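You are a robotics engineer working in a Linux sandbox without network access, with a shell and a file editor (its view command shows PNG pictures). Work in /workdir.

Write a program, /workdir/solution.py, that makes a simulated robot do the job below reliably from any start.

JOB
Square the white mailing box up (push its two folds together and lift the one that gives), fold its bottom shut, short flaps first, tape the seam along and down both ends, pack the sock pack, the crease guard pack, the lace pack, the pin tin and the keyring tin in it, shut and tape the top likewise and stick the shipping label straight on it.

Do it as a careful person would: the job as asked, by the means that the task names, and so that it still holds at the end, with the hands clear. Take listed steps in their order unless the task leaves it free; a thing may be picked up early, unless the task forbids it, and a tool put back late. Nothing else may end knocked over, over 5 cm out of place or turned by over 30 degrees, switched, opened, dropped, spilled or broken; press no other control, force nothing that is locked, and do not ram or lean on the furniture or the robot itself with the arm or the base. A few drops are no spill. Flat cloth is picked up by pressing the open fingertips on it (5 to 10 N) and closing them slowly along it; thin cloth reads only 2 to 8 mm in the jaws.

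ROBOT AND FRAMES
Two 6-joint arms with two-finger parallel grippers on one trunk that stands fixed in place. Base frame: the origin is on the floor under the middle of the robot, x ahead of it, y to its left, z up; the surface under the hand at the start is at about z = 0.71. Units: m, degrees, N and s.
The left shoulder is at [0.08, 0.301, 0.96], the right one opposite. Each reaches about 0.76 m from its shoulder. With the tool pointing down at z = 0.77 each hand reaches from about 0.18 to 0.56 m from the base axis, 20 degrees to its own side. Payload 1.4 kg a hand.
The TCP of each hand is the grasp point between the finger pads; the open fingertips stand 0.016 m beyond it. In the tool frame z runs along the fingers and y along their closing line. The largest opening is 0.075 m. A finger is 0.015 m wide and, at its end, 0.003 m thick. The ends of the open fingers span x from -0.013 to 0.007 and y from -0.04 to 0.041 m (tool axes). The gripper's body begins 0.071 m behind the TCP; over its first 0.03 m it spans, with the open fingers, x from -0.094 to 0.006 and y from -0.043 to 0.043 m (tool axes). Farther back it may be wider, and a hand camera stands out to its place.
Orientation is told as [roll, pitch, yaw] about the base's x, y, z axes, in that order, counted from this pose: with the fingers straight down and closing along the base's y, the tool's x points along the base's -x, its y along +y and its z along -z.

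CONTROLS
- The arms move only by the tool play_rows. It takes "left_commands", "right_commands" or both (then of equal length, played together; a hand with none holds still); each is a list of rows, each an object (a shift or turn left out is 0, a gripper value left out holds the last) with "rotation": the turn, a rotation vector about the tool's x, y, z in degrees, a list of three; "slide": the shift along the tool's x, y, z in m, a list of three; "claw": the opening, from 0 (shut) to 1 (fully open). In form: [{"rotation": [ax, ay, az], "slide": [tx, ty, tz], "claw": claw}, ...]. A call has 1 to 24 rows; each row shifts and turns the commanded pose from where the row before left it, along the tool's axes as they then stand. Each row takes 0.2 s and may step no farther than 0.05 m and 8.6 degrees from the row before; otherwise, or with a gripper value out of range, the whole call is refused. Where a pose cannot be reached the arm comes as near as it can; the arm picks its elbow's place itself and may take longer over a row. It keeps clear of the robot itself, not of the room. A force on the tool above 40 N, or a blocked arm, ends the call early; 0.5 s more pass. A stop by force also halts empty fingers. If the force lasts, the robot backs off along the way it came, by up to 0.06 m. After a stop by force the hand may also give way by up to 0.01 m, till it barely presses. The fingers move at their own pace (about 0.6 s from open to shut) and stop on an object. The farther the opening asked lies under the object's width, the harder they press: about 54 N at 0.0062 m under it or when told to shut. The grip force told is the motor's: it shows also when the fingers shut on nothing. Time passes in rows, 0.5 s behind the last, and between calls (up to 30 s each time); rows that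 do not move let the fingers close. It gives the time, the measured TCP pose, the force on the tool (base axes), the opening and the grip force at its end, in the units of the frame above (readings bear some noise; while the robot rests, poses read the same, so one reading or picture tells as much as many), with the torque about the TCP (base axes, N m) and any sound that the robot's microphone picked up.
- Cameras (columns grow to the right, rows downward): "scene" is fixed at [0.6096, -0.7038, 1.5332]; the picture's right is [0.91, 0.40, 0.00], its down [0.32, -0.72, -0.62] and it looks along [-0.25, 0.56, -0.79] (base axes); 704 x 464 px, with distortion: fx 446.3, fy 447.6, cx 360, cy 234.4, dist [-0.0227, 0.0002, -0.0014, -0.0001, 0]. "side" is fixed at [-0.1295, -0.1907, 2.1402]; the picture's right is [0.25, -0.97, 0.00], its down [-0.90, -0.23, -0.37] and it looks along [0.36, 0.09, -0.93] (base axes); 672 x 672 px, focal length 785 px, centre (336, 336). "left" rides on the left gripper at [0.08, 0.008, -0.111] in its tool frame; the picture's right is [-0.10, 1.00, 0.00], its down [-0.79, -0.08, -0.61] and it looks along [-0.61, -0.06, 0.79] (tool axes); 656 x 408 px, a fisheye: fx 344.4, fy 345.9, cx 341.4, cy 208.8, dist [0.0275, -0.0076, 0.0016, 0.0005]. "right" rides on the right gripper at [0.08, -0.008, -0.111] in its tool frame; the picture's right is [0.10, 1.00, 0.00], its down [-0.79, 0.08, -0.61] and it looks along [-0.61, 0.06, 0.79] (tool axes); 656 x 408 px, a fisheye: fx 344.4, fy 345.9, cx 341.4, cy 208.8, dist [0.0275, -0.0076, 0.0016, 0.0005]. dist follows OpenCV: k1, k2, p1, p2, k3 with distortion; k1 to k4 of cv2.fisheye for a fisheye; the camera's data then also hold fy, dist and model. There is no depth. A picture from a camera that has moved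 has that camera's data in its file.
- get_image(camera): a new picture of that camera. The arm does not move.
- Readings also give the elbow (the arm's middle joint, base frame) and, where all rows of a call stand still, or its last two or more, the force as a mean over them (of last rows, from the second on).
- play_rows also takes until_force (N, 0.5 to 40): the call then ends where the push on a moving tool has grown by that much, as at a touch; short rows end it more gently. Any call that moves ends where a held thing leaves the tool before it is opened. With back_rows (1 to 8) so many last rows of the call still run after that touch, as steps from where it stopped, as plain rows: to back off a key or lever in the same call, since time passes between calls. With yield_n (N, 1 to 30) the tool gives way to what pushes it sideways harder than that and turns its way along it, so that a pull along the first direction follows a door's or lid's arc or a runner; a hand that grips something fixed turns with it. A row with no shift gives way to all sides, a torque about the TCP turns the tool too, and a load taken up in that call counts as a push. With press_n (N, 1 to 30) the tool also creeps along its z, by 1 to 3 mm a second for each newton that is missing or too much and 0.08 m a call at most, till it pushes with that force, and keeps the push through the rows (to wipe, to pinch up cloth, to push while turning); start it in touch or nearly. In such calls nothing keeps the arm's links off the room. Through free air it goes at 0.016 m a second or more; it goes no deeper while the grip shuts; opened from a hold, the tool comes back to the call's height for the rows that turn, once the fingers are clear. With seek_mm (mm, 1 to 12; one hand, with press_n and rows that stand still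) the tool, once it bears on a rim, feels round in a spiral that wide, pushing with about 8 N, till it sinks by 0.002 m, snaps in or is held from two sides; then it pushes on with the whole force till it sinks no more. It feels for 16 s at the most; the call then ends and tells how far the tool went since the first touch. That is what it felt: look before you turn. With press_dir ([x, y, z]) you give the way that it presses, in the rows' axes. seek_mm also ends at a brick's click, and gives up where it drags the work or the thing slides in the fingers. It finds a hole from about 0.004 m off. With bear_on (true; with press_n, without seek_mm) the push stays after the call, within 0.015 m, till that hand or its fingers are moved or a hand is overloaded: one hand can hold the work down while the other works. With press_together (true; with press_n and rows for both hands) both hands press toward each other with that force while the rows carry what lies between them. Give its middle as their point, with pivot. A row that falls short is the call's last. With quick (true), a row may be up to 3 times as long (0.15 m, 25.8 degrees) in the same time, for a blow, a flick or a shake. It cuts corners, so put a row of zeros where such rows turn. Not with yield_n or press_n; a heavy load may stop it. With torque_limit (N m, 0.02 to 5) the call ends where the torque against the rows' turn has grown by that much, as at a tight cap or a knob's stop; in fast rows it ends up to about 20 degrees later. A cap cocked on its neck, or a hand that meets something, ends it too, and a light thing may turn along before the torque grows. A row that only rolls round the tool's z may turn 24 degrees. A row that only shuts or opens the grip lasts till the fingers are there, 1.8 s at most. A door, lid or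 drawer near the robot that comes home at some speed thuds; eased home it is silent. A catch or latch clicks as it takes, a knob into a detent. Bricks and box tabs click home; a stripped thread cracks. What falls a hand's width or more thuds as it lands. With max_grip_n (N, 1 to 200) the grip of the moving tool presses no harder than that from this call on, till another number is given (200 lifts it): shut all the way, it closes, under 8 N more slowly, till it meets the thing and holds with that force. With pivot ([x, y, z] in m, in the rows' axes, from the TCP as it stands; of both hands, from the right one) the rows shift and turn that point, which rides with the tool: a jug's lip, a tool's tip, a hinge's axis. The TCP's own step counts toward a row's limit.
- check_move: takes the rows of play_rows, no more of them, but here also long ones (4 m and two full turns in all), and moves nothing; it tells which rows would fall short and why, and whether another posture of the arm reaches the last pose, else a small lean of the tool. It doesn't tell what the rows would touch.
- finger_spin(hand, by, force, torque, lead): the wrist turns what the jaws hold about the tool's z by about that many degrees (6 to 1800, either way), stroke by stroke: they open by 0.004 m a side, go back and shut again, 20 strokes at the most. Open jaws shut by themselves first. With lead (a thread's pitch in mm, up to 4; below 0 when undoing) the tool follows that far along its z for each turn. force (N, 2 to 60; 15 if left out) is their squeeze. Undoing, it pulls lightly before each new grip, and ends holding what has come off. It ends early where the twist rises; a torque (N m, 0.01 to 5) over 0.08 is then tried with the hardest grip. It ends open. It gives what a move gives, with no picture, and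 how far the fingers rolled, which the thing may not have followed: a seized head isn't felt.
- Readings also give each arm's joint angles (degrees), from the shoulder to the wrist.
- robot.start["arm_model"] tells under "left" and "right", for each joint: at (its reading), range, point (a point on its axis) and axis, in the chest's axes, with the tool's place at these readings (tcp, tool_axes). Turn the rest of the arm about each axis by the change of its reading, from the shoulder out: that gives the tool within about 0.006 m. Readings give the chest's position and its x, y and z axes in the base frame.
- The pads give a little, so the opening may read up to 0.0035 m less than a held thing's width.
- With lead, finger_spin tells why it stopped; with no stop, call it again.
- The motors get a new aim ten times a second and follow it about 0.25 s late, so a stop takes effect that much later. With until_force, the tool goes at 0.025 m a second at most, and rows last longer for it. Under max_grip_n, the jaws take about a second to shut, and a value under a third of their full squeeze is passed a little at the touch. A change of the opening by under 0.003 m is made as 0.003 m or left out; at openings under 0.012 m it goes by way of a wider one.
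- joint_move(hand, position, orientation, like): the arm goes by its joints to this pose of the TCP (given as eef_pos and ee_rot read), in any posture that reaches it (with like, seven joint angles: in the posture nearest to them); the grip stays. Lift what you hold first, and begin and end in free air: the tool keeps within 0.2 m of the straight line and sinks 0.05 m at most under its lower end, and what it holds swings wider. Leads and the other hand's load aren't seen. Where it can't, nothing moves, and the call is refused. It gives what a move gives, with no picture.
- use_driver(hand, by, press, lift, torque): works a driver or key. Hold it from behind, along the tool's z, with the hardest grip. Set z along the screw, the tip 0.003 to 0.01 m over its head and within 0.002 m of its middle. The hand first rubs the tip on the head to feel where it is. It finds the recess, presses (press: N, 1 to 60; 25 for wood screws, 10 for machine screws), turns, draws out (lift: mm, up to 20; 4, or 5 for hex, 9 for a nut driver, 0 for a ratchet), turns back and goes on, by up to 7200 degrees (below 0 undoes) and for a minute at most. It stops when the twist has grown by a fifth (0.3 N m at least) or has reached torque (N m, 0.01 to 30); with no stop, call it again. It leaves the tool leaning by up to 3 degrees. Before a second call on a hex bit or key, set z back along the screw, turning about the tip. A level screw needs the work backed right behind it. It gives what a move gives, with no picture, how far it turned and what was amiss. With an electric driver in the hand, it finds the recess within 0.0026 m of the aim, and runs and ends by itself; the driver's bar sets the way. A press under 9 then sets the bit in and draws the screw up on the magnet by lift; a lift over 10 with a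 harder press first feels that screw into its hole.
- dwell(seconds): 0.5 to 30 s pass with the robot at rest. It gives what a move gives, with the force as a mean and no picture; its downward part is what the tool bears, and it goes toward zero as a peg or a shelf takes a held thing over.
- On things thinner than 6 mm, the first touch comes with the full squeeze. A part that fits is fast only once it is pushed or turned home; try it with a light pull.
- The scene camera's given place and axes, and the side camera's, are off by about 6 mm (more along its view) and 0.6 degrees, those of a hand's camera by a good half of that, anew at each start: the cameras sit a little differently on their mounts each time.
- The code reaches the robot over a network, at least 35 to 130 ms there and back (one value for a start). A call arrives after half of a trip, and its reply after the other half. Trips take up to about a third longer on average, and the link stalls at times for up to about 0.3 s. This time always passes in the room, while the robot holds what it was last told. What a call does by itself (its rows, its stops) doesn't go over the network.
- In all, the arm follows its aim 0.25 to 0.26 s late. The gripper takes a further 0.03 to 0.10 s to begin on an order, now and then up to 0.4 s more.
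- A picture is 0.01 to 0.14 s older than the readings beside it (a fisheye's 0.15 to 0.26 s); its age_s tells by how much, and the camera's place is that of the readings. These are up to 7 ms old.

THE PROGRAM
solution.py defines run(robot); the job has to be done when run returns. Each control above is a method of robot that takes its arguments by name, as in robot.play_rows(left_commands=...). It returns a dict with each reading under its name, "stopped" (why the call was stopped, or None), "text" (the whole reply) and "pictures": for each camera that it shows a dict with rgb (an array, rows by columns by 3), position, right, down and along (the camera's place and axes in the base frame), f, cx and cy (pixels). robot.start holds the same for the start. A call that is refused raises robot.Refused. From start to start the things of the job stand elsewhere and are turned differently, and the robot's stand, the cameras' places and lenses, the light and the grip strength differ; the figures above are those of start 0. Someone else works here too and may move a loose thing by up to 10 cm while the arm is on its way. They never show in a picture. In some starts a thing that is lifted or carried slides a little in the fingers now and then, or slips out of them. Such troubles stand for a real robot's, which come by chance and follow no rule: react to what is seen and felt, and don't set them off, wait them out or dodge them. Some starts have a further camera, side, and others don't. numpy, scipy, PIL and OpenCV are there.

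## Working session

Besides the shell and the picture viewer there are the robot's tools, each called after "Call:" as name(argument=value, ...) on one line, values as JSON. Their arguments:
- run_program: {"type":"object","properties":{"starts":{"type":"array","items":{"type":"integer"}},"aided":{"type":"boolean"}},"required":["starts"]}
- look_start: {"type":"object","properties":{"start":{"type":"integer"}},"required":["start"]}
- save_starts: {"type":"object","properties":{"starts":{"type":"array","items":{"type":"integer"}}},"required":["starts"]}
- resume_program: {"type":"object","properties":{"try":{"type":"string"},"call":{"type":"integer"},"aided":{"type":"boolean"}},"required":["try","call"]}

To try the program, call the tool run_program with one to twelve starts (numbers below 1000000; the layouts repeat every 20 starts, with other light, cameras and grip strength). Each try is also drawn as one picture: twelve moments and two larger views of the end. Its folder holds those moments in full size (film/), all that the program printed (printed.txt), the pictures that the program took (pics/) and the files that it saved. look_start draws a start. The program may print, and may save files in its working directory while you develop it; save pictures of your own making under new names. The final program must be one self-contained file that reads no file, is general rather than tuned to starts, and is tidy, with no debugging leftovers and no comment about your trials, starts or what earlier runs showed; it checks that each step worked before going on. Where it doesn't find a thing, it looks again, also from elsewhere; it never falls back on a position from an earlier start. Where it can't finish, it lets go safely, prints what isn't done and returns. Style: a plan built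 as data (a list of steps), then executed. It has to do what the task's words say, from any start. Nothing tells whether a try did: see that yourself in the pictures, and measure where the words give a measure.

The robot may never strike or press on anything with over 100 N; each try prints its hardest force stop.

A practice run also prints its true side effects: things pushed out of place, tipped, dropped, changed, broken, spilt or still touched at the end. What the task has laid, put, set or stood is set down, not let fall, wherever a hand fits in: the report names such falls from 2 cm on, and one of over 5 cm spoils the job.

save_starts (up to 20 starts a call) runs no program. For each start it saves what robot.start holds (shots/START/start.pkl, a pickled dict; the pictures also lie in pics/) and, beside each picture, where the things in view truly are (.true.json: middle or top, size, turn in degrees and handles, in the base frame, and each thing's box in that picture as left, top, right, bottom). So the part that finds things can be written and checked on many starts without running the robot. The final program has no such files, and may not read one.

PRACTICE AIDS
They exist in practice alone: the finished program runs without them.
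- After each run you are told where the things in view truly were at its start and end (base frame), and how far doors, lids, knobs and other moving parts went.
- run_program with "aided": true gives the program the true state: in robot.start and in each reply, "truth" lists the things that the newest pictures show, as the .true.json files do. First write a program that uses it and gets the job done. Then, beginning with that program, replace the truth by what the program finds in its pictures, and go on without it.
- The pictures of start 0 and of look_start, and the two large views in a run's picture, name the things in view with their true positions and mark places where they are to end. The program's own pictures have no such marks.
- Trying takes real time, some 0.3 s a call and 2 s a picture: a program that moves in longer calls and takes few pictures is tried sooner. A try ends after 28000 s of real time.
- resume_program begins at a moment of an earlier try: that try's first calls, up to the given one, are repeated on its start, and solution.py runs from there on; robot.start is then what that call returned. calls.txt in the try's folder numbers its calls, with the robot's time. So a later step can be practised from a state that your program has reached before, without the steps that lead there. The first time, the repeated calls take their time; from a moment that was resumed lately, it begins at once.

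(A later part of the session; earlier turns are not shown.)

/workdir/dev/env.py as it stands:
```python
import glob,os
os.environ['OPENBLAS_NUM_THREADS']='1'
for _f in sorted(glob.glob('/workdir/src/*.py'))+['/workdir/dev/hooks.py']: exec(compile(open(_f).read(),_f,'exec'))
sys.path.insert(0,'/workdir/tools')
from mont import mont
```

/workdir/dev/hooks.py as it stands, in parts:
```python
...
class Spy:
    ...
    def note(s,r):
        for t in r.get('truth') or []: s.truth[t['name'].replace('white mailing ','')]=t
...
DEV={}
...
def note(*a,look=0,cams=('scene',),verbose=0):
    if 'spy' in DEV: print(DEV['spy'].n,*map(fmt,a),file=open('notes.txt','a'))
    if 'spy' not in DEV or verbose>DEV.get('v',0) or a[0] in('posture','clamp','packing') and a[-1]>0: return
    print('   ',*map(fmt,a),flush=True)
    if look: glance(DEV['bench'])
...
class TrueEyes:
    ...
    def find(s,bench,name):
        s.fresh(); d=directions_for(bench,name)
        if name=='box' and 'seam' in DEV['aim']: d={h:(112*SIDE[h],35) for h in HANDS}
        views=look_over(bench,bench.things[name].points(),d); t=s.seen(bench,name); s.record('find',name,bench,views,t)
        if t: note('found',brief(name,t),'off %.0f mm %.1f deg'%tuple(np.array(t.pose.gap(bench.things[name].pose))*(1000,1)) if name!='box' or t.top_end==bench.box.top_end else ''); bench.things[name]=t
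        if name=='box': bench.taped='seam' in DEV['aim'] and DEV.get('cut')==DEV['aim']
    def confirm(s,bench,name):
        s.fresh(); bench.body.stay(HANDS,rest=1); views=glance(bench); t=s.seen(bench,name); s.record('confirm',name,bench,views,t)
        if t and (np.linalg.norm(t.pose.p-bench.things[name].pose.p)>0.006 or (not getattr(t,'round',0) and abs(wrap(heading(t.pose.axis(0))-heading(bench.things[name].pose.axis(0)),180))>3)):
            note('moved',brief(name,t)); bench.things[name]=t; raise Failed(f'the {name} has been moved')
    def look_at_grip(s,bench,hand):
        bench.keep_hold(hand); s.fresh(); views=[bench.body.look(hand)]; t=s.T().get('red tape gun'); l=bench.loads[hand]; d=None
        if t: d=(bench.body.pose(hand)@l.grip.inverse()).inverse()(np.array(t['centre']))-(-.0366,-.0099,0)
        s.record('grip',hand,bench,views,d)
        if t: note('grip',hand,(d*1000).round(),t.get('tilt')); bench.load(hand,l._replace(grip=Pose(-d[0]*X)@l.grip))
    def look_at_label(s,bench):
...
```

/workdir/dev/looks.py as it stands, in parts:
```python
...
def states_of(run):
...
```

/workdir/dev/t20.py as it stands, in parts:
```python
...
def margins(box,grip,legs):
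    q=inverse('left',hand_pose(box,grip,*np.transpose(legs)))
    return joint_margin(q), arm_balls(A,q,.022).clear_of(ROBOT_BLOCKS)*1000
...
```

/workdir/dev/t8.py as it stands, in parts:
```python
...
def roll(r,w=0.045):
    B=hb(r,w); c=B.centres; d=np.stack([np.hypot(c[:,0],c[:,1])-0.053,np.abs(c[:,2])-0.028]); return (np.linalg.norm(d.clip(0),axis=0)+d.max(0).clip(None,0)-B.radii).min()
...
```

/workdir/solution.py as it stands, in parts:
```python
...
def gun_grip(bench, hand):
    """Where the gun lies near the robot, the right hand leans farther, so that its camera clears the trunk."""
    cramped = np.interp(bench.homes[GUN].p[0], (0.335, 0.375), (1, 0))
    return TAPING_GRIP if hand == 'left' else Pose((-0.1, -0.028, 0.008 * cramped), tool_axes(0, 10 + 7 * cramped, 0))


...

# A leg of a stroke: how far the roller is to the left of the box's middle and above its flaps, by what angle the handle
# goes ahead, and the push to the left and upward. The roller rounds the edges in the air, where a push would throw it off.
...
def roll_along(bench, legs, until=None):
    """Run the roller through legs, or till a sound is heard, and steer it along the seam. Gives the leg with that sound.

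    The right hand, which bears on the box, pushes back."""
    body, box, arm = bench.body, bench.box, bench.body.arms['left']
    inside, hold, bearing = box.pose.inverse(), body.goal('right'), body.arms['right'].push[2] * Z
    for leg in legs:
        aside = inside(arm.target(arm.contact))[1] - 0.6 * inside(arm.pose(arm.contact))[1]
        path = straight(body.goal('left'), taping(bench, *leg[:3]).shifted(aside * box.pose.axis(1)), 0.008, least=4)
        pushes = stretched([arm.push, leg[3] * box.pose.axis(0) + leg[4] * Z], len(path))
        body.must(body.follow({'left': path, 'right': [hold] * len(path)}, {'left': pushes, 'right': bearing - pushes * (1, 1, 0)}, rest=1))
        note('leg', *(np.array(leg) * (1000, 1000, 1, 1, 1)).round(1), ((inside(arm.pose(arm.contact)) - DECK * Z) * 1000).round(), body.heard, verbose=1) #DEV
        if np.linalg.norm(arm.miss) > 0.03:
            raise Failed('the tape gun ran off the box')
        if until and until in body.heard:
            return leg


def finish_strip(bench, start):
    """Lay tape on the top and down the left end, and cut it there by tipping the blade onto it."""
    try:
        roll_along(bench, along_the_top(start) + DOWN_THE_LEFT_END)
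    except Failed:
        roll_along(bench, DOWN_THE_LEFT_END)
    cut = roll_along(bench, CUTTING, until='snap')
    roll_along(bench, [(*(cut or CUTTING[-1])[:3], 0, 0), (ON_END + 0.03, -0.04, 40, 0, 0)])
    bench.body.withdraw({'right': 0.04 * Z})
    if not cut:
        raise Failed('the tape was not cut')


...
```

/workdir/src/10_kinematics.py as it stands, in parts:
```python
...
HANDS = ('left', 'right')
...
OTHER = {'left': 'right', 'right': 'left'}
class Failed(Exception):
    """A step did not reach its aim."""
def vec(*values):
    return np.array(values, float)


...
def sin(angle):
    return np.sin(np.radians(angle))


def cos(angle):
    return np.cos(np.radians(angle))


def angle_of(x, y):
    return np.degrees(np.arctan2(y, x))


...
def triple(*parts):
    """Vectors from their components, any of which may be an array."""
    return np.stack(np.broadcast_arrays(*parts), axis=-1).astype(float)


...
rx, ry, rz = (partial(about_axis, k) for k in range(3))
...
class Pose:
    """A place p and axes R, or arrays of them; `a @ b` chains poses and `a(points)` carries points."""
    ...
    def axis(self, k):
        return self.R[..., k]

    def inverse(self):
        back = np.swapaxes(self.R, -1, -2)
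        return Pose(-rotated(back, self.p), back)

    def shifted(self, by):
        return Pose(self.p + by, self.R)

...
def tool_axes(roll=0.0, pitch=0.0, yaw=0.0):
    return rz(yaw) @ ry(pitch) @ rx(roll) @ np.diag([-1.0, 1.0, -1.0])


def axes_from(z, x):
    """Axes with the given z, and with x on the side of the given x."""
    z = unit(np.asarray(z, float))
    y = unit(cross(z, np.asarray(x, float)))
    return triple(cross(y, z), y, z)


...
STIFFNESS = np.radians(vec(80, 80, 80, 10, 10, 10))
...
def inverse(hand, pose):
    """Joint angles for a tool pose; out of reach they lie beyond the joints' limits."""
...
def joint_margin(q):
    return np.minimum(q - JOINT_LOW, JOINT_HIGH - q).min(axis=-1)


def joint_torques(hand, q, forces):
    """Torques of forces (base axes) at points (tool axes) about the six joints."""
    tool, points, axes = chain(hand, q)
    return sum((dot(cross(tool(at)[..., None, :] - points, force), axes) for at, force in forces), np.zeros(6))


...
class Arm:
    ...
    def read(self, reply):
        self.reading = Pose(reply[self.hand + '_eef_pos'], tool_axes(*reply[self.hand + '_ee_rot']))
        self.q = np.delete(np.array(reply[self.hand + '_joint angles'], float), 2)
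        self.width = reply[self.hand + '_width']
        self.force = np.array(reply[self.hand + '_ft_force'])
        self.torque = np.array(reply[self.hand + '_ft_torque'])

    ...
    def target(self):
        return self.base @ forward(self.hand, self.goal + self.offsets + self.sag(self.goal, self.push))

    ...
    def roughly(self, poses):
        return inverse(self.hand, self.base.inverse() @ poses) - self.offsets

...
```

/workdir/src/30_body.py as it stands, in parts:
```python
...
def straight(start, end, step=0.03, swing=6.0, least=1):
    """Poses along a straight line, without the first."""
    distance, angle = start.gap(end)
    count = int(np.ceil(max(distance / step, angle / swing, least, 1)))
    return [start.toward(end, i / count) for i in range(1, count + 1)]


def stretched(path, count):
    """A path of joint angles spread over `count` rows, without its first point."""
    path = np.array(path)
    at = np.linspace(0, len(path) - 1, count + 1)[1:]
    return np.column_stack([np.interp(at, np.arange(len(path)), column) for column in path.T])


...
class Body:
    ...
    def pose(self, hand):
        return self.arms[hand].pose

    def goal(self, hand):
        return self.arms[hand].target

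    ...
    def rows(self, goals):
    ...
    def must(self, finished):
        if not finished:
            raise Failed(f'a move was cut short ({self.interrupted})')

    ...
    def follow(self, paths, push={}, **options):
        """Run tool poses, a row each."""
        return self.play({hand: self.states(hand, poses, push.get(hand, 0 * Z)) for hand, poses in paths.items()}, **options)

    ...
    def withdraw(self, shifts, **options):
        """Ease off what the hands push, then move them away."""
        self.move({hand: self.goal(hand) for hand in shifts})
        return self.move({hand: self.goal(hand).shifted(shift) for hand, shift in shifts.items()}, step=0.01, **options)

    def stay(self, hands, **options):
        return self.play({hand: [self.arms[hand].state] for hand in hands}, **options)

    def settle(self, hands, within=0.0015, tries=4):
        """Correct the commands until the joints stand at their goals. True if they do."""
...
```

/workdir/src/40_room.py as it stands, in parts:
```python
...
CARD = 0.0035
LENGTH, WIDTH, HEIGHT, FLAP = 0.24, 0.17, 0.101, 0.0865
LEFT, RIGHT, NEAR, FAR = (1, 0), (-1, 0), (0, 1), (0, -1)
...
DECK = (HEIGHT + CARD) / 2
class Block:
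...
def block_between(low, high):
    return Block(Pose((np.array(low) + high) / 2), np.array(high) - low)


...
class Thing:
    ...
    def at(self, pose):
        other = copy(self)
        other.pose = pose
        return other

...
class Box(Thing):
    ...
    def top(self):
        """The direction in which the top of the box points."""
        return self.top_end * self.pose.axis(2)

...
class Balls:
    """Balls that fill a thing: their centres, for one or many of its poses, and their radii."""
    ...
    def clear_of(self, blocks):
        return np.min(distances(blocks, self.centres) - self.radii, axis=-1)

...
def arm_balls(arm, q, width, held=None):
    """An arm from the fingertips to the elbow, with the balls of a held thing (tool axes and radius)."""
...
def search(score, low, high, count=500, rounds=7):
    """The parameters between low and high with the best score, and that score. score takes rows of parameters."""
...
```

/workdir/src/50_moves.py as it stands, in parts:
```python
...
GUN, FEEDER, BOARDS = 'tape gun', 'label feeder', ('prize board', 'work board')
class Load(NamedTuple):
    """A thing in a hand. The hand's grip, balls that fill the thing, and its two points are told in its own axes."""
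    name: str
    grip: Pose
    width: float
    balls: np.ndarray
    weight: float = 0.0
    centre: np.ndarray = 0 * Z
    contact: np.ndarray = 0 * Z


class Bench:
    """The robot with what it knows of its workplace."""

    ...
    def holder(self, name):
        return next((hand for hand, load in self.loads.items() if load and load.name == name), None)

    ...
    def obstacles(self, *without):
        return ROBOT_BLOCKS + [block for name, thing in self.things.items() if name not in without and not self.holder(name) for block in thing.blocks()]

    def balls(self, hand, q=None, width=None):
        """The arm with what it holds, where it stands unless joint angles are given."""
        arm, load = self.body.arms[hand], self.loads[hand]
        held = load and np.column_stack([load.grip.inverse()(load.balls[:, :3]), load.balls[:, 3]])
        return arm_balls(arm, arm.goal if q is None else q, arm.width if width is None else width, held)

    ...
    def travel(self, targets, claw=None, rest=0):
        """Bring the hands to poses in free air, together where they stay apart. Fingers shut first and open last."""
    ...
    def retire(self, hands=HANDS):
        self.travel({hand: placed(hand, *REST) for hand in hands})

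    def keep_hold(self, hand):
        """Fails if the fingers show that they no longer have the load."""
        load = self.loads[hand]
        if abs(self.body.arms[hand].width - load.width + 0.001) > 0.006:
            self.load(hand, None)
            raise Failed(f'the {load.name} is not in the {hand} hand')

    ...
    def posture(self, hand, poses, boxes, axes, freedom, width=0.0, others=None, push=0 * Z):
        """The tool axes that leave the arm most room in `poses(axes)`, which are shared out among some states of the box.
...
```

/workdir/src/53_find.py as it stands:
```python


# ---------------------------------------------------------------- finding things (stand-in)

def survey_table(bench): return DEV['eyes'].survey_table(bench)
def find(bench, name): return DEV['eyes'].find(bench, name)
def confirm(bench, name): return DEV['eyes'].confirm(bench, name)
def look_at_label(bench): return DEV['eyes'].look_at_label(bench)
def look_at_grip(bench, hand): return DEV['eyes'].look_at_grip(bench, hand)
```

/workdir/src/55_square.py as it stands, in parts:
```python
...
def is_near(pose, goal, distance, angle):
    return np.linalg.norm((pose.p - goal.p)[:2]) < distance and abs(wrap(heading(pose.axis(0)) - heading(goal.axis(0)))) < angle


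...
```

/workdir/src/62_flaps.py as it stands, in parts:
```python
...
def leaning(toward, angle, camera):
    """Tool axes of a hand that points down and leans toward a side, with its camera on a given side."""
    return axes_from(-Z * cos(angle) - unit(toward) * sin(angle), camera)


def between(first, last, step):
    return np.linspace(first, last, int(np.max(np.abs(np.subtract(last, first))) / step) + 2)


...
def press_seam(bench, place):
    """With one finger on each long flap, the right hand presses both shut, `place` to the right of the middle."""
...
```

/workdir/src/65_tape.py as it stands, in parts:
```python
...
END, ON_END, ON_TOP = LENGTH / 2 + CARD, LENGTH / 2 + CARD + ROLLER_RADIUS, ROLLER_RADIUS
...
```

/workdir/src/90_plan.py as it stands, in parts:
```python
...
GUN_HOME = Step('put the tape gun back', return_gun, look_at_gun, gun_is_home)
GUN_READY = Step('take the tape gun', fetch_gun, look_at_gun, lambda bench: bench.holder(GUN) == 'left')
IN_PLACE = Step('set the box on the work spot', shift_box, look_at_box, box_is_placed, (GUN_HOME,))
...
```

```bash
cd /workdir && sed -n 8,44p runs/085_start107/printed.txt | cut -c1-150; cat > /tmp/a6.py <<'E'
exec(open('/workdir/dev/looks.py').read())
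def gap(b,h):
    a=b.body.arms[h]; d,t=a.aim.gap(a.reading); return '%.0f/%.1f'%(d*1000,t)
for run,h,ns in (('107','right',[363,364,365,366,551,552,553,554,555,556,557,558,559,560,561,562,563,564,565,566,567,568,632,633,634,635,636,637,638]),('110','left',range(599,613))):
    S=states_of('085_start'+run); print(run,' '.join('%d:%s'%(n,gap(S[n][1](),h)) for n in ns if n in S))
E
python3 /tmp/a6.py
```

```text
    press 11 -0.0007374 10.9 -7.6
    press 14 -0.001271 14.6 -9.2
    press 17 -0.001952 17.5 -13
    press 20 -0.002548 20.4 -16.5
    press 23 -0.002363 21.7 -19.3
square the box up: the folds did not give
    found box 0.348 -0.071 0.717 yaw 95.3 cor 178 top [ 1.   0.1 -0. ] 0,-0,0,0 1,-1,1,-0 off 74 mm 1.7 deg
== MARK draw_the_flat_box_to_the_work_spot#0 call 110 time 154.6 cpu 7
    found box 0.381 -0.138 0.717 yaw 97.0 cor 178 top [ 1.   0.1 -0. ] -1,1,-1,0 0,-1,1,0 off 3 mm 1.0 deg
== MARK square_the_box_up#1 call 129 time 176.8 cpu 8
    touch 0.0005526 2.154e-05
    press 11 7.671e-05 12.5 -5.5
    press 14 0.007647 12.9 -7.9
    bent [-0.004 -0.146  0.126] [ 0.4 -8.9 19. ]
    found box 0.374 -0.070 0.798 yaw 96.6 cor 86 top [1.  0.1 0. ] -1,0,-1,0 0,-0,1,0 off 1 mm 0.4 deg
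== MARK turn_the_box_bottom_up#0 call 172 time 252.8 cpu 8
    found box 0.433 0.001 0.849 yaw 103.2 cor 77 top [ 0.  0. -1.] 0,-0,0,1 -1,1,0,-1 off 19 mm 9.7 deg
== MARK set_the_box_on_the_work_spot#0 call 195 time 299.0 cpu 18
    found box 0.412 -0.004 0.849 yaw 95.4 cor 86 top [ 0.  0. -1.] 0,-0,0,1 -1,1,0,-1 off 3 mm 1.7 deg
== MARK fold_the_short_bottom_flaps#0 call 218 time 339.7 cpu 27
    found box 0.413 -0.005 0.849 yaw 94.6 cor 88 top [ 0.  0. -1.] 90,91,-2,-1 -1,1,0,-1 off 1 mm 0.7 deg
== MARK fold_the_long_bottom_flaps#0 call 249 time 389.0 cpu 30
  !! 250 398.9 play_rows {'stopped in row 22 (right hand)': 'the arm was blocked (hand on something outside); the commanded pose is now the measured o
  !! 251 400.5 dwell {'stopped (right hand)': 'the force on the tool passed its limit at 40 N (the readings are from after the stop); the commanded po
fold the long bottom flaps: a move was cut short (stopped in row 22 (right hand): the arm was blocked (hand on something outside); the commanded pose 
    found box 0.390 0.002 0.848 yaw 84.5 cor 91 top [ 0.  0. -1.] 90,91,1,2 -1,1,0,-1 off 24 mm 10.3 deg
== MARK set_the_box_on_the_work_spot#0 call 268 time 422.9 cpu 36
    found box 0.418 -0.009 0.849 yaw 94.4 cor 92 top [ 0.  0. -1.] 90,90,1,1 -1,1,0,-1 off 7 mm 2.0 deg
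== MARK fold_the_long_bottom_flaps#1 call 291 time 462.6 cpu 44
  !! 301 480.6 play_rows {'stopped in row 3 (right hand)': 'the force on the tool passed its limit at 175 N (the readings are from after the stop); th
    found box 0.418 0.035 0.850 yaw 93.1 cor 90 top [ 0.  0. -1.] 90,90,53,51 -1,1,-1,-1 off 45 mm 1.5 deg
== MARK set_the_box_on_the_work_spot#0 call 324 time 518.0 cpu 49
    found box 0.404 0.000 0.849 yaw 96.3 cor 89 top [ 0.  0. -1.] 90,90,53,51 0,0,-1,-1 off 12 mm 2.7 deg
== MARK take_the_tape_gun#0 call 347 time 560.0 cpu 58
    found tape gun 0.539 -0.463 0.745 yaw 0.0 off 0 mm 0.0 deg
    grip right [  1.  -2. -13.] 72
== MARK tack_the_bottom_flaps_down#0 call 382 time 620.0 cpu 61
107 363:34/4.4 364:462/108.6 365:56/11.0 366:57/12.4 551:313/37.5 552:3/0.7 553:3/0.4 554:2/0.4 555:2/0.4 556:2/0.4 557:2/0.4 558:2/0.4 560:424/60.0 561:272/60.7 562:11/1.9 563:11/0.9 564:10/2.5 565:10/1.7 566:10/2.5 567:66/0.9 568:10/1.4 632:69/11.4 633:79/12.6 634:68/11.5 635:73/12.0 636:85/15.2 637:0/0.0 638:98/19.1
110 599:307/136.2 600:92/41.6 601:82/15.3 602:119/19.5 603:129/22.4 604:0/0.0 605:138/25.0 606:118/19.8 607:0/0.0 608:138/25.1 609:119/21.0 610:0/0.0 611:121/23.4
```

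```bash
cd /workdir
cat > dev/t21.py <<'E'
exec(open('/workdir/dev/t20.py').read().split('for z in')[0])
h=lambda l:min(.052,((12-6/cos(l-8.4))/np.tan(np.radians(l-8.4))-2)/1000)
R=lambda l:[(-ON_END-.012,-h(l),l),(-ON_END,-h(l),l),(-ON_END,-.02,max(l,20)),(-ON_END,-.005,max(l,20)+5),(-ON_END,.015,36)]
for beta,gx in ((60,-.17),(52,-.175),(48,-.175),(45,-.175)):
    grip=Pose((gx,-.028,0),tool_axes(0,-beta,0)@rz(180)); line=''
    for x,ymax in ((.335,.04),(.365,.04),(.365,0),(.365,-.05),(.41,.04),(.41,0),(.41,-.05)):
        best=(99,0,0)
        for y in np.arange(ymax-.06,ymax+.001,.01):
            for yaw in range(75,105,5):
                box=Pose((x,y,.846),rz(yaw))
                if margins(box,grip,Lf)[0].min()<6: continue
                l=next((l for l in range(13,35) if margins(box,grip,R(l))[0].min()>6),99)
                if l<best[0]: best=(l,y,yaw)
        line+=' | %.3f,%.2f: %d (%.2f %d)'%(x,ymax,*best)
    print(beta,line)
E
python3 dev/t21.py; cat src/62_flaps.py
```

```text
60  | 0.335,0.04: 99 (0.00 0) | 0.365,0.04: 26 (-0.02 85) | 0.365,0.00: 26 (-0.02 85) | 0.365,-0.05: 29 (-0.05 80) | 0.410,0.04: 26 (0.03 95) | 0.410,0.00: 28 (0.00 90) | 0.410,-0.05: 32 (-0.05 85)
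52  | 0.335,0.04: 15 (0.00 80) | 0.365,0.04: 16 (0.04 90) | 0.365,0.00: 19 (0.00 80) | 0.365,-0.05: 24 (-0.05 75) | 0.410,0.04: 19 (0.04 85) | 0.410,0.00: 23 (0.00 80) | 0.410,-0.05: 28 (-0.05 75)
48  | 0.335,0.04: 13 (-0.02 75) | 0.365,0.04: 13 (0.00 75) | 0.365,0.00: 13 (0.00 75) | 0.365,-0.05: 22 (-0.05 75) | 0.410,0.04: 13 (0.04 80) | 0.410,0.00: 18 (0.00 75) | 0.410,-0.05: 26 (-0.05 75)
45  | 0.335,0.04: 13 (-0.02 75) | 0.365,0.04: 13 (-0.02 75) | 0.365,0.00: 13 (-0.02 75) | 0.365,-0.05: 19 (-0.05 75) | 0.410,0.04: 13 (0.01 75) | 0.410,0.00: 14 (0.00 75) | 0.410,-0.05: 23 (-0.05 75)


# ---------------------------------------------------------------- folding the flaps

FLAP_SET, OVER_BEND, TUCK = 0.61, 153.0, 50.0
SEAM_WIDTH, SEAM_FORCE = 0.046, 13.0


def leaning(toward, angle, camera):
    """Tool axes of a hand that points down and leans toward a side, with its camera on a given side."""
    return axes_from(-Z * cos(angle) - unit(toward) * sin(angle), camera)


def between(first, last, step):
    return np.linspace(first, last, int(np.max(np.abs(np.subtract(last, first))) / step) + 2)


class Sweep(NamedTuple):
    """Shut fingertips that follow an upper flap round its crease, `aside` from the flap's middle."""
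    box: Box
    side: tuple
    axes: np.ndarray
    aside: np.ndarray = 0 * Z

    def inward(self, angles):
        return -self.box.flap(self.side, 1, angles).axis(1)

    def poses(self, angles, gap=0.0):
        spot = self.box.flap(self.side, 1, angles)((0, CARD / 2 + gap, 0.068)) + self.aside
        return touching(spot, self.inward(angles), self.axes)

    def reached(self, tool):
        angles = np.arange(-90.0, 170.0)
        return angles[np.argmin(np.linalg.norm(self.poses(angles)(TIP) - tool(TIP), axis=-1))]


def sweep_flaps(body, sweeps, limits, force):
    """Push flaps, one for each hand, to their limits, evenly so that the light box stays where it is.

    A hand that lags gets more force and no farther aim, since its fingertips would slide down to the crease."""
    aims = {hand: sweep.box.flaps[sweep.side, 1] for hand, sweep in sweeps.items()}
    starts, forces = dict(aims), dict.fromkeys(sweeps, force)
    body.move({hand: sweep.poses(aims[hand]) for hand, sweep in sweeps.items()}, step=0.008)
    for _ in range(36):
        reached = {hand: sweep.reached(body.pose(hand)) for hand, sweep in sweeps.items()}
        note('sweep', *aims.values(), '|', *reached.values(), '|', *forces.values(), verbose=1) #DEV
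        behind = min((angle - starts[hand] for hand, angle in reached.items() if angle < limits[hand] - 4), default=None)
        if behind is None:
            return
        paths, pushes = {}, {}
        for hand, sweep in sweeps.items():
            forces[hand] = np.clip(forces[hand] + np.clip((aims[hand] - reached[hand] - 2) / 5, -1, 1), force / 2, 2.2 * force)
            angles = np.linspace(aims[hand], np.clip(starts[hand] + behind + (10 if behind < 55 else 22), aims[hand], limits[hand]), 4)[1:]
            paths[hand], aims[hand] = sweep.poses(angles), angles[-1]
            pushes[hand] = times(forces[hand] * np.clip((angles - starts[hand]) / 15, 0, 1), sweep.inward(angles))
        body.must(body.follow(paths, pushes))
    raise Failed('a flap is jammed')


def crease_flaps(bench, sweeps, limits, force):
    """Fold two opposite flaps in, hold them until their creases take a set, and let them spring back."""
    body = bench.body
    bench.travel({hand: sweep.poses(bench.box.flaps[sweep.side, 1], 0.02) for hand, sweep in sweeps.items()}, claw=0)
    confirm(bench, 'box')
    body.settle(HANDS, 0.003)
    sweep_flaps(body, sweeps, limits, force)
    body.call('dwell', seconds=10)
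    clear = {hand: FLAP_SET * limit - 10 for hand, limit in limits.items()}
    body.follow({hand: sweep.poses(between(limits[hand], clear[hand], 10), 0.004) for hand, sweep in sweeps.items()})
    body.move({hand: sweep.poses(clear[hand], 0.02) for hand, sweep in sweeps.items()})
    for hand, sweep in sweeps.items():
        bench.box = bench.box.folded([sweep.side], FLAP_SET * (limits[hand] - 3))


def fold_short_flaps(left_limit, bench):
    """Bent far enough into the box, a short flap comes back to lie flat."""
    outward = {hand: SIDE[hand] * bench.box.pose.axis(0) for hand in HANDS}
    sweeps = {hand: Sweep(bench.box, side, leaning(outward[hand], 30, outward[hand])) for hand, side in zip(HANDS, SHORT_SIDES)}
    crease_flaps(bench, sweeps, {'left': left_limit, 'right': OVER_BEND}, 3.5)


def fold_long_flaps(bench):
    along, toward = bench.box.pose.axis(0), bench.box.pose.axis(1)
    sweeps = {'left': Sweep(bench.box, NEAR, leaning(along + 0.6 * toward, 36, along)),
              'right': Sweep(bench.box, FAR, leaning(-along - 0.25 * toward, 36, -along))}
    angles = vec(-20, 10, 50, 88)
    boxes = [bench.box.folded(LONG_SIDES, max(angle, 0)) for angle in angles]
    for hand, sweep in sweeps.items():
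        other = OTHER[hand]
        others = bench.balls(other, bench.body.arms[other].roughly(sweeps[other].poses(angles)), 0)
        axes = bench.posture(hand, lambda axes: sweep._replace(axes=axes).poses(angles), boxes, sweep.axes, (25, 12, 30), others=others)
        sweeps[hand] = sweep._replace(axes=axes)
    crease_flaps(bench, sweeps, dict.fromkeys(HANDS, 88.0), 6.0)


def pinched(box, angles, axes):
    """The right hand's pose on the right corner of the far flap; `axes` count from the flap's."""
    return box.flap(FAR, 1, angles) @ Pose((LENGTH / 2 - 0.022, 0, FLAP - 0.016), axes)


def tuck_far_flap(bench):
    """Turn the far flap over the left short one, which the left hand holds flat; from then on it keeps that flap down.

    A push with one hand would send the box away, so the right hand pinches the flap and turns it."""
    body, box = bench.body, bench.box
    angles, along = np.linspace(0, TUCK, 4), box.pose.axis(0)
    boxes = [box.folded([FAR], angle) for angle in angles]
    axes = bench.posture('right', partial(pinched, box, angles), boxes, axes_from(vec(-sin(35), 0, -cos(35)), X), (25, 0, 0), 0.01)
    short, grip = Sweep(box, LEFT, leaning(along, 30, along), 0.025 * box.pose.axis(1)), pinched(box, 0.0, axes)
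    bench.travel({'right': grip @ Pose(-0.045 * Z), 'left': short.poses(box.flaps[LEFT, 1], 0.025)}, claw={'left': 0, 'right': 0.03})
    confirm(bench, 'box')
    body.settle(['right'])
    body.move({'right': grip}, step=0.012)
    body.grip(['right'], 0)
    sweep_flaps(body, {'left': short}, {'left': 98.0}, 3.5)
    body.must(body.follow({'right': pinched(box, between(0, TUCK, 4), axes)}, {'right': -3 * Z}, rest=2))
    body.call('dwell', seconds=8)
    body.follow({'right': pinched(box, between(TUCK, FLAP_SET * TUCK, 5), axes)})
    body.grip(['right'], 0.02)
    body.move({'left': short.poses(90.0, 0.05), 'right': body.goal('right') @ Pose(-0.05 * Z)}, step=0.012)
    bench.box = box.folded([LEFT], 86.0).folded([FAR], FLAP_SET * TUCK)


def press_seam(bench, place):
    """With one finger on each long flap, the right hand presses both shut, `place` to the right of the middle."""
    body, box = bench.body, bench.box
    outward = -box.pose.axis(0)
    shut = touching(box.pose((-place, 0, DECK)), -Z, leaning(outward, 14, outward))
    bench.travel({'right': shut.shifted(0.07 * Z)}, claw=0.066)
    confirm(bench, 'box')
    body.settle(['right'])
    body.move({'right': shut.shifted(0.04 * Z)}, step=0.01)
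    body.move({'right': shut.shifted(0.022 * Z)}, {'right': -SEAM_FORCE / 2 * Z}, step=0.005, claw=SEAM_WIDTH)
    body.move({'right': shut}, {'right': -SEAM_FORCE * Z}, step=0.005, rest=2)
    bench.box = box.folded(LONG_SIDES, 90.0)


def flaps_are_past(sides, angle, bench):
    return all(bench.box.flaps[side, 1] > angle for side in sides)
```

```bash
cd /workdir && cp -r src src_085
cat > src/65_tape.py <<'E'


# ---------------------------------------------------------------- the tape gun

# The gun's axes: the origin is in the middle of the roll, x points from the handle to the head, z is up when it lies.
ROLLER, ROLLER_RADIUS = vec(0.105, -0.0608, 0), 0.012
GUN_CENTRE, GUN_WEIGHT = vec(-0.01, -0.012, 0), 4.3
ROLL_GRIP = Pose(0.036 * rz(75) @ X, axes_from(rz(75) @ -X, rz(75) @ Y))
TAPING_GRIP = Pose((-0.15, -0.028, 0), ry(40))
GUN_BALLS = np.array([(0.03 * cos(a), 0.03 * sin(a), 0, 0.03) for a in range(0, 360, 60)] + [(x, -0.028, 0, 0.016) for x in (-0.175, -0.125, -0.08)]
                     + [(0.1, -0.055, z, 0.018) for z in (-0.012, 0.012)] + [(0.07, -0.045, 0, 0.025)])
GUN_PARTS = [*(Block(Pose(R=rz(angle)), (0.102, 0.042, 0.056)) for angle in (0, 45, 90, 135)),
             block_between((-0.19, -0.04, -0.029), (-0.04, -0.016, 0.017)), block_between((0.04, -0.075, -0.029), (0.12, -0.02, 0.028))]


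def lifting_grip(bench):
    """Where the gun lies near the robot, the right hand leans farther, so that its camera clears the trunk."""
    cramped = np.interp(bench.homes[GUN].p[0], (0.335, 0.375), (1, 0))
    return Pose((-0.105, -0.028, 0.005 * cramped - 0.002), tool_axes(0, 8 + 8 * cramped, 0))


def grip_gun(bench, hand, gun, grip):
    """The right hand takes the gun by its handle, the left one by its roll."""
    body, width = bench.body, 0.023 if hand == 'right' else 0.051
    body.settle([hand])
    body.move({hand: gun @ grip}, step=0.015)
    body.grip([hand], 0)
    note('gripped', hand, body.arms[hand].width, verbose=1) #DEV
    load = Load(GUN, grip, width, GUN_BALLS, GUN_WEIGHT, GUN_CENTRE, ROLLER)
    if not load.fills(body.arms[hand]):
        raise Failed(f'the {hand} hand has missed the tape gun')
    bench.load(OTHER[hand], None)
    bench.load(hand, load)


def take_gun(bench):
    find(bench, GUN)
    gun, grip = bench.things[GUN].pose, lifting_grip(bench)
    bench.travel({'right': gun @ grip @ Pose(-0.06 * Z)}, claw=0.05)
    confirm(bench, GUN)
    grip_gun(bench, 'right', gun, grip)
    bench.body.must(bench.body.move({'right': (gun @ grip).shifted(0.09 * Z)}, step=0.012))


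def put_gun_back(bench):
    body, home = bench.body, bench.homes[GUN]
    bench.travel({'right': (home @ bench.loads['right'].grip).shifted(0.09 * Z)}, rest=2)
    look_at_grip(bench)
    grip = home @ bench.loads['right'].grip
    body.move({'right': grip.shifted(0.012 * Z)}, step=0.015)
    body.settle(['right'], 0.003)
    body.move({'right': grip}, step=0.004)
    bench.load('right', None)
    bench.things[GUN] = bench.things[GUN].at(home)
    body.stay(['right'], rest=2)
    body.grip(['right'], 0.05)
    body.move({'right': grip @ Pose(-0.07 * Z)}, step=0.015)


def meeting_place(bench, grips):
    """A pose of the gun, in free air, in which both hands can hold it so without a great load on their wrists."""
    blocks = bench.obstacles()

    def poses(rows):
        return Pose(rows[..., :3], rz(rows[..., 3]) @ ry(rows[..., 4]) @ rx(rows[..., 5]))

    def score(rows):
        gun, margins, effort = poses(rows[:, None]), [], 0
        for hand, grip in grips.items():
            arm = bench.body.arms[hand]
            q = arm.roughly(gun @ grip @ Pose([0 * Z, -0.06 * Z]))
            droop = np.linalg.norm(joint_torques(hand, q, [(grip.inverse()(GUN_CENTRE), -GUN_WEIGHT * Z)]) / STIFFNESS, axis=-1)
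            margins += [joint_margin(q) / 20, arm_balls(arm, q, 0.05).clear_of(blocks) / 0.05, (9 - droop) / 3]
            effort = effort + np.abs(q[:, 1] - arm.goal).max(axis=1) / 1500
        margins.append(Balls(gun(GUN_BALLS[:, :3])[:, None], GUN_BALLS[:, 3]).clear_of(blocks) / 0.05)
        return np.minimum(np.min(np.broadcast_arrays(*margins), axis=(0, 2)), 1) - effort - (rows[:, 2] - 1) / 2

    best, margin = search(score, (0.3, -0.2, 0.93, -180, -60, -180), (0.55, 0.15, 1.2, 180, 90, 180), count=400)
    note('meet', best, margin, verbose=1) #DEV
    return poses(best)


def pass_gun(bench, taker, grip):
    body, giver = bench.body, OTHER[taker]
    bench.retire([taker])
    bench.travel({giver: meeting_place(bench, {giver: bench.loads[giver].grip, taker: grip}) @ bench.loads[giver].grip})
    body.settle([giver], 0.003)
    bench.keep_hold(giver)
    if giver == 'right':
        look_at_grip(bench)
    gun = body.pose(giver) @ bench.loads[giver].grip.inverse()
    bench.travel({taker: gun @ grip @ Pose(-0.06 * Z)}, claw=0.075)
    grip_gun(bench, taker, gun, grip)
    body.stay(HANDS, claw={giver: 0.075, taker: 0}, rest=4)
    body.move({giver: body.goal(giver) @ Pose(-0.06 * Z)}, step=0.015)
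    bench.keep_hold(taker)
    bench.retire([giver])


def gun_is_ready(bench):
    return bench.holder(GUN) == 'right' and bench.loads['right'].grip.R[2, 2] > 0


def fetch_gun(bench):
    """Only the right hand reaches the gun. To tape, it has to hold it from the side on which it lay, so the left hand turns it over."""
    if not bench.holder(GUN):
        take_gun(bench)
    if bench.holder(GUN) == 'right':
        pass_gun(bench, 'left', ROLL_GRIP)
    pass_gun(bench, 'right', TAPING_GRIP)


def return_gun(bench):
    if gun_is_ready(bench):
        pass_gun(bench, 'left', ROLL_GRIP)
    if bench.holder(GUN) == 'left':
        pass_gun(bench, 'right', lifting_grip(bench))
    if not bench.holder(GUN):
        take_gun(bench)
    put_gun_back(bench)


def gun_is_home(bench):
    return not bench.holder(GUN) and is_near(bench.things[GUN].pose, bench.homes[GUN], 0.03, 12)


# A leg of a stroke: how far the roller is to the right of the box's middle and above its flaps, by what angle the handle
# goes ahead, and the push to the right and upward. The roller rounds the edges in the air, where a push would throw it off.
END, ON_END, ON_TOP = LENGTH / 2 + CARD, LENGTH / 2 + CARD + ROLLER_RADIUS, ROLLER_RADIUS
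ONTO_THE_LEFT_END = [(-ON_END, -0.05, 11, push, 0) for push in (0.5, 3.5, 4.5, 5.2, 5.8, 6.4)]
DOWN_THE_RIGHT_END = [(END, ON_TOP + 0.008, 47, 0, 0), (ON_END + 0.014, 0.004, 52, 0, 0), (ON_END + 0.014, -0.014, 57, 0, 0),
                      (ON_END, -0.016, 57, -0.5, 0)] + [(ON_END, -depth, 57, -4.8, 0) for depth in (0.018, 0.034, 0.048)]
CUTTING = [(ON_END, -0.05, lead, -3.5, 0) for lead in (49, 42, 36, 31)]


def up_the_left_end(push):
    return ([(-ON_END, -depth, lead, push, 0) for depth, lead in ((0.036, 12), (0.022, 15), (0.01, 19))]
            + [(-ON_END, -0.008, 21, 0.5, 0), (-ON_END - 0.002, ON_TOP, 28, 0, 0), (-END, ON_TOP + 0.009, 36, 0, 0)])


def along_the_top(start):
    stops = between(start, END - 0.012, 0.028)
    return ([(start, ON_TOP + 0.01, 41, 0, 0), (start, ON_TOP, 43, 0, -0.5)] + [(along, ON_TOP, 44, 0, -5) for along in stops]
            + [(stops[-1], ON_TOP, 45, 0, -0.5)])


def taping(bench, along, up, lead):
    """The pose of the right hand that holds the gun so."""
    axes = np.column_stack([-Z, X, -Y]) @ rz(lead)
    return bench.box.pose @ Pose(triple(-along, 0, DECK + up), axes) @ Pose(-ROLLER) @ bench.loads['right'].grip


def roll_along(bench, legs, until=None):
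    """Run the roller through legs, or till a sound is heard, and steer it along the seam. Gives the leg with that sound.

    The left hand, which bears on the box, pushes back."""
    body, box, arm = bench.body, bench.box, bench.body.arms['right']
    inside, hold, bearing = box.pose.inverse(), body.goal('left'), body.arms['left'].push[2] * Z
    for leg in legs:
        aside = inside(arm.target(arm.contact))[1] - 0.6 * inside(arm.pose(arm.contact))[1]
        path = straight(body.goal('right'), taping(bench, *leg[:3]).shifted(aside * box.pose.axis(1)), 0.008, least=4)
        pushes = stretched([arm.push, leg[4] * Z - leg[3] * box.pose.axis(0)], len(path))
        body.must(body.follow({'right': path, 'left': [hold] * len(path)}, {'right': pushes, 'left': bearing - pushes * (1, 1, 0)}, rest=1))
        note('leg', *(np.array(leg) * (1000, 1000, 1, 1, 1)).round().astype(int), ((inside(arm.pose(arm.contact)) - DECK * Z) * (-1000, 1000, 1000)).round().astype(int), (body.arms['left'].miss * 1000).round().astype(int), body.heard, verbose=1) #DEV
        if np.linalg.norm(arm.miss) > 0.03:
            raise Failed('the tape gun ran off the box')
        if until and until in body.heard:
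            return leg


def finish_strip(bench, start):
    """Lay tape on the top and down the right end, and cut it there by tipping the blade onto it."""
    try:
        roll_along(bench, along_the_top(start) + DOWN_THE_RIGHT_END)
    except Failed:
        roll_along(bench, DOWN_THE_RIGHT_END)
    cut = roll_along(bench, CUTTING, until='snap')
    roll_along(bench, [(*(cut or CUTTING[-1])[:3], 0, 0), (ON_END + 0.03, -0.04, 40, 0, 0)])
    bench.body.withdraw({'left': 0.04 * Z})
    if not cut:
        raise Failed('the tape was not cut')


def tack_seam(bench):
    """A short strip keeps the flaps shut, so that the left hand can leave the seam to the gun."""
    bench.travel({'right': taping(bench, ON_END + 0.04, 0.01, 45)}, rest=2)
    look_at_grip(bench)
    press_seam(bench, 0.065)
    bench.travel({'right': taping(bench, 0.08, ON_TOP + 0.025, 43)})
    bench.body.settle(['right'], 0.003)
    finish_strip(bench, 0.08)


def tape_seam(bench):
    """One strip from down the left end to down the right one. Only a steep gun gets its roller far down the left end."""
    body, box = bench.body, bench.box
    bench.retire(['left'])
    bench.travel({'right': taping(bench, -ON_END - 0.03, -0.04, 13)}, rest=2)
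    look_at_grip(bench)
    legs = ONTO_THE_LEFT_END[:1] + up_the_left_end(0) + along_the_top(0.02 - END)[:5]
    gun = bench.balls('right', body.arms['right'].roughly(taping(bench, *np.transpose(legs)[:3])))
    spot, weight = partial(touching, box.pose((0.084, 0.075, DECK)), -Z), (14 if box.top[2] > 0 else 17) * -Z
    axes = leaning(box.pose.axis(1) + 0.5 * box.pose.axis(0), 10, box.pose.axis(0))
    bearing = spot(bench.posture('left', spot, [box], axes, (15, 15, 100), others=gun, push=weight))
    bench.travel({'left': bearing.shifted(0.025 * Z)}, claw=0)
    confirm(bench, 'box')
    body.move({'right': taping(bench, -ON_END - 0.012, -0.05, 11)}, step=0.01)
    body.settle(HANDS, 0.003)
    body.move({'left': bearing}, step=0.008)
    body.move({'left': bearing}, {'left': weight}, rest=1)
    stuck = roll_along(bench, ONTO_THE_LEFT_END, until='rip')
    if not stuck:
        raise Failed('the tape did not stick to the left end')
    roll_along(bench, up_the_left_end(max(stuck[3], 4.5)))
    finish_strip(bench, 0.02 - END)
E
python3 - <<'E'
import re
def sub(f,a,b):
    s=open(f).read(); assert a in s,(f,a); open(f,'w').write(s.replace(a,b))
sub('src/50_moves.py','''    contact: np.ndarray = 0 * Z
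''','''    contact: np.ndarray = 0 * Z

    def fills(self, arm):
        return abs(arm.width - self.width + 0.001) < 0.006
''')
sub('src/50_moves.py','if abs(self.body.arms[hand].width - load.width + 0.001) > 0.006:','if not load.fills(self.body.arms[hand]):')
sub('src/90_plan.py',"lambda bench: bench.holder(GUN) == 'left')","gun_is_ready)")
sub('src/53_find.py',"def look_at_grip(bench, hand): return DEV['eyes'].look_at_grip(bench, hand)","def look_at_grip(bench): return DEV['eyes'].look_at_grip(bench, 'right')")
s=open('src/62_flaps.py').read(); a=s.index('def press_seam'); z=s.index('def flaps_are_past')
t=s[a:z].replace("'right'","'left'").replace('the right hand presses','the left hand presses').replace('to the right of','to the left of').replace('outward = -box','outward = box').replace('(-place,','(place,')
open('src/62_flaps.py','w').write(s[:a]+t+s[z:])
sub('dev/hooks.py',"""        if t: note('grip',hand,(d*1000).round(),t.get('tilt')); bench.load(hand,l._replace(grip=Pose(-d[0]*X)@l.grip))""",
"""        if t and 'handles' in t:
            h=(bench.body.pose(hand)@l.grip.inverse()).inverse()(np.array(t['handles'][0])); c=d+(-.0366,-.0099,0); R=ry(-angle_of(c[0]-h[0],c[2]-h[2]))
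            move=Pose((c-R@vec(-.0366,-.0099,0))*(1,0,1),R); note('grip',hand,(d*1000).round(),-angle_of(c[0]-h[0],c[2]-h[2])); bench.load(hand,l._replace(grip=move.inverse()@l.grip))""")
E
cat dev/t14.py; grep -n "def \|^class " dev/sim.py; grep -n "gun\|GUN" dev/sim.py
```

```text
exec(open('/workdir/dev/sim.py').read())
def at_spot(x,y,d=0): return Pose((x,y,TABLE),rz(90+d+heading(vec(x-.06,y))/2))
def taping_box(b,x,y,top,d=0):
    box=Box(Pose()).folded(SHORT_SIDES+LONG_SIDES,90.)
    if top: box=box.folded(SHORT_SIDES+LONG_SIDES,90.,-1)
    box.top_end=1 if top else -1
    b.box=box.at(resting(box,(x,y,0),at_spot(x,y,d).R))
def try_tape(k,x,y,top,d=0,acts=(tack_seam,tape_seam)):
    th=layout(k); b=new_bench(th); b.survey=DryEyes(th).survey_table(b); taping_box(b,x,y,top,d); DEV['aim']='tape'; OUT.clear()
    b.load('left',Load(GUN,TAPING_GRIP,.023,GUN_BALLS,GUN_WEIGHT,GUN_CENTRE,ROLLER)); b.body.arms['left'].width=.022; o=''
    for act in acts:
        try: act(b); o+=' | '+report()
        except Failed as e: o+=' | FAILED '+'>'.join('%s:%d'%(f.name,f.lineno) for f in traceback.extract_tb(e.__traceback__)[1:4]); W.clear()
    print(k,x,y,top,d,o,*OUT,flush=True); return b
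if __name__=='__main__' and len(sys.argv)>1:
    for a in eval(sys.argv[1]): try_tape(*a)
3:class Nominal:
5:    def __init__(s,h): s.hand=h
7:def low(k,v): W[k]=min(W.get(k,999),float(np.min(v)))
9:def report():
12:def play(s,goals,claw=None,**kw):
27:def commands(s,h,st):
31:class Dry:
33:    def __init__(s,bench): s.b=bench; s.t=0; s.w={h:0.075 for h in HANDS}; s.n=0; bench.body.robot=s
34:    def stop(s,h,w):
41:    def reply(s):
47:    def play_rows(s,**kw): s.t+=0.6+0.2*max(len(kw.get(h+'_commands',[])) for h in HANDS); return s.reply()
48:    def dwell(s,seconds): s.t+=seconds; return s.reply()
50:def tip_gap(body): _tg[0]-=0.003; return _tg[0]
51:def glance(*a): return []
52:def layout(k,raw=False):
64:class DryEyes:
65:    def __init__(s,things): s.things=things
66:    def survey_table(s,b): b.things.update(s.things); b.homes={n:t.pose for n,t in s.things.items()}
67:    def find(s,b,name):
74:    def confirm(s,b,name): pass
75:    def look_at_grip(s,b,h): pass
76:    def look_at_label(s,b): b.labelled='stick' in DEV['aim']
77:def new_bench(things):
85:def begin(b,aim):
89:def note(*a,look=0,cams=0,verbose=0):
91:def dry_job(things,first=None,last=None,b=None):
22:                if n not in skip and not b.holder(n) and not (n in GOODS and 'stick' in aim): low('r'+h[0]+':'+n.split()[0],1000*(B[h] if 'pack' not in aim and 'gun' not in aim else own).without_tips().clear_of(t.blocks()))
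23:    if 'gun' not in aim:
37:        if 'gun' in aim: return max(w,.022)
59:    T.update({'prize board':mk(board.p,yaw-90,(.25,.3,.006)),'tan work board':mk(lab((-.005,.072,-.078)),y,(.29,.35,.006)),'red tape gun':mk(lab((-.007,.147,-.046)),y+90),
```

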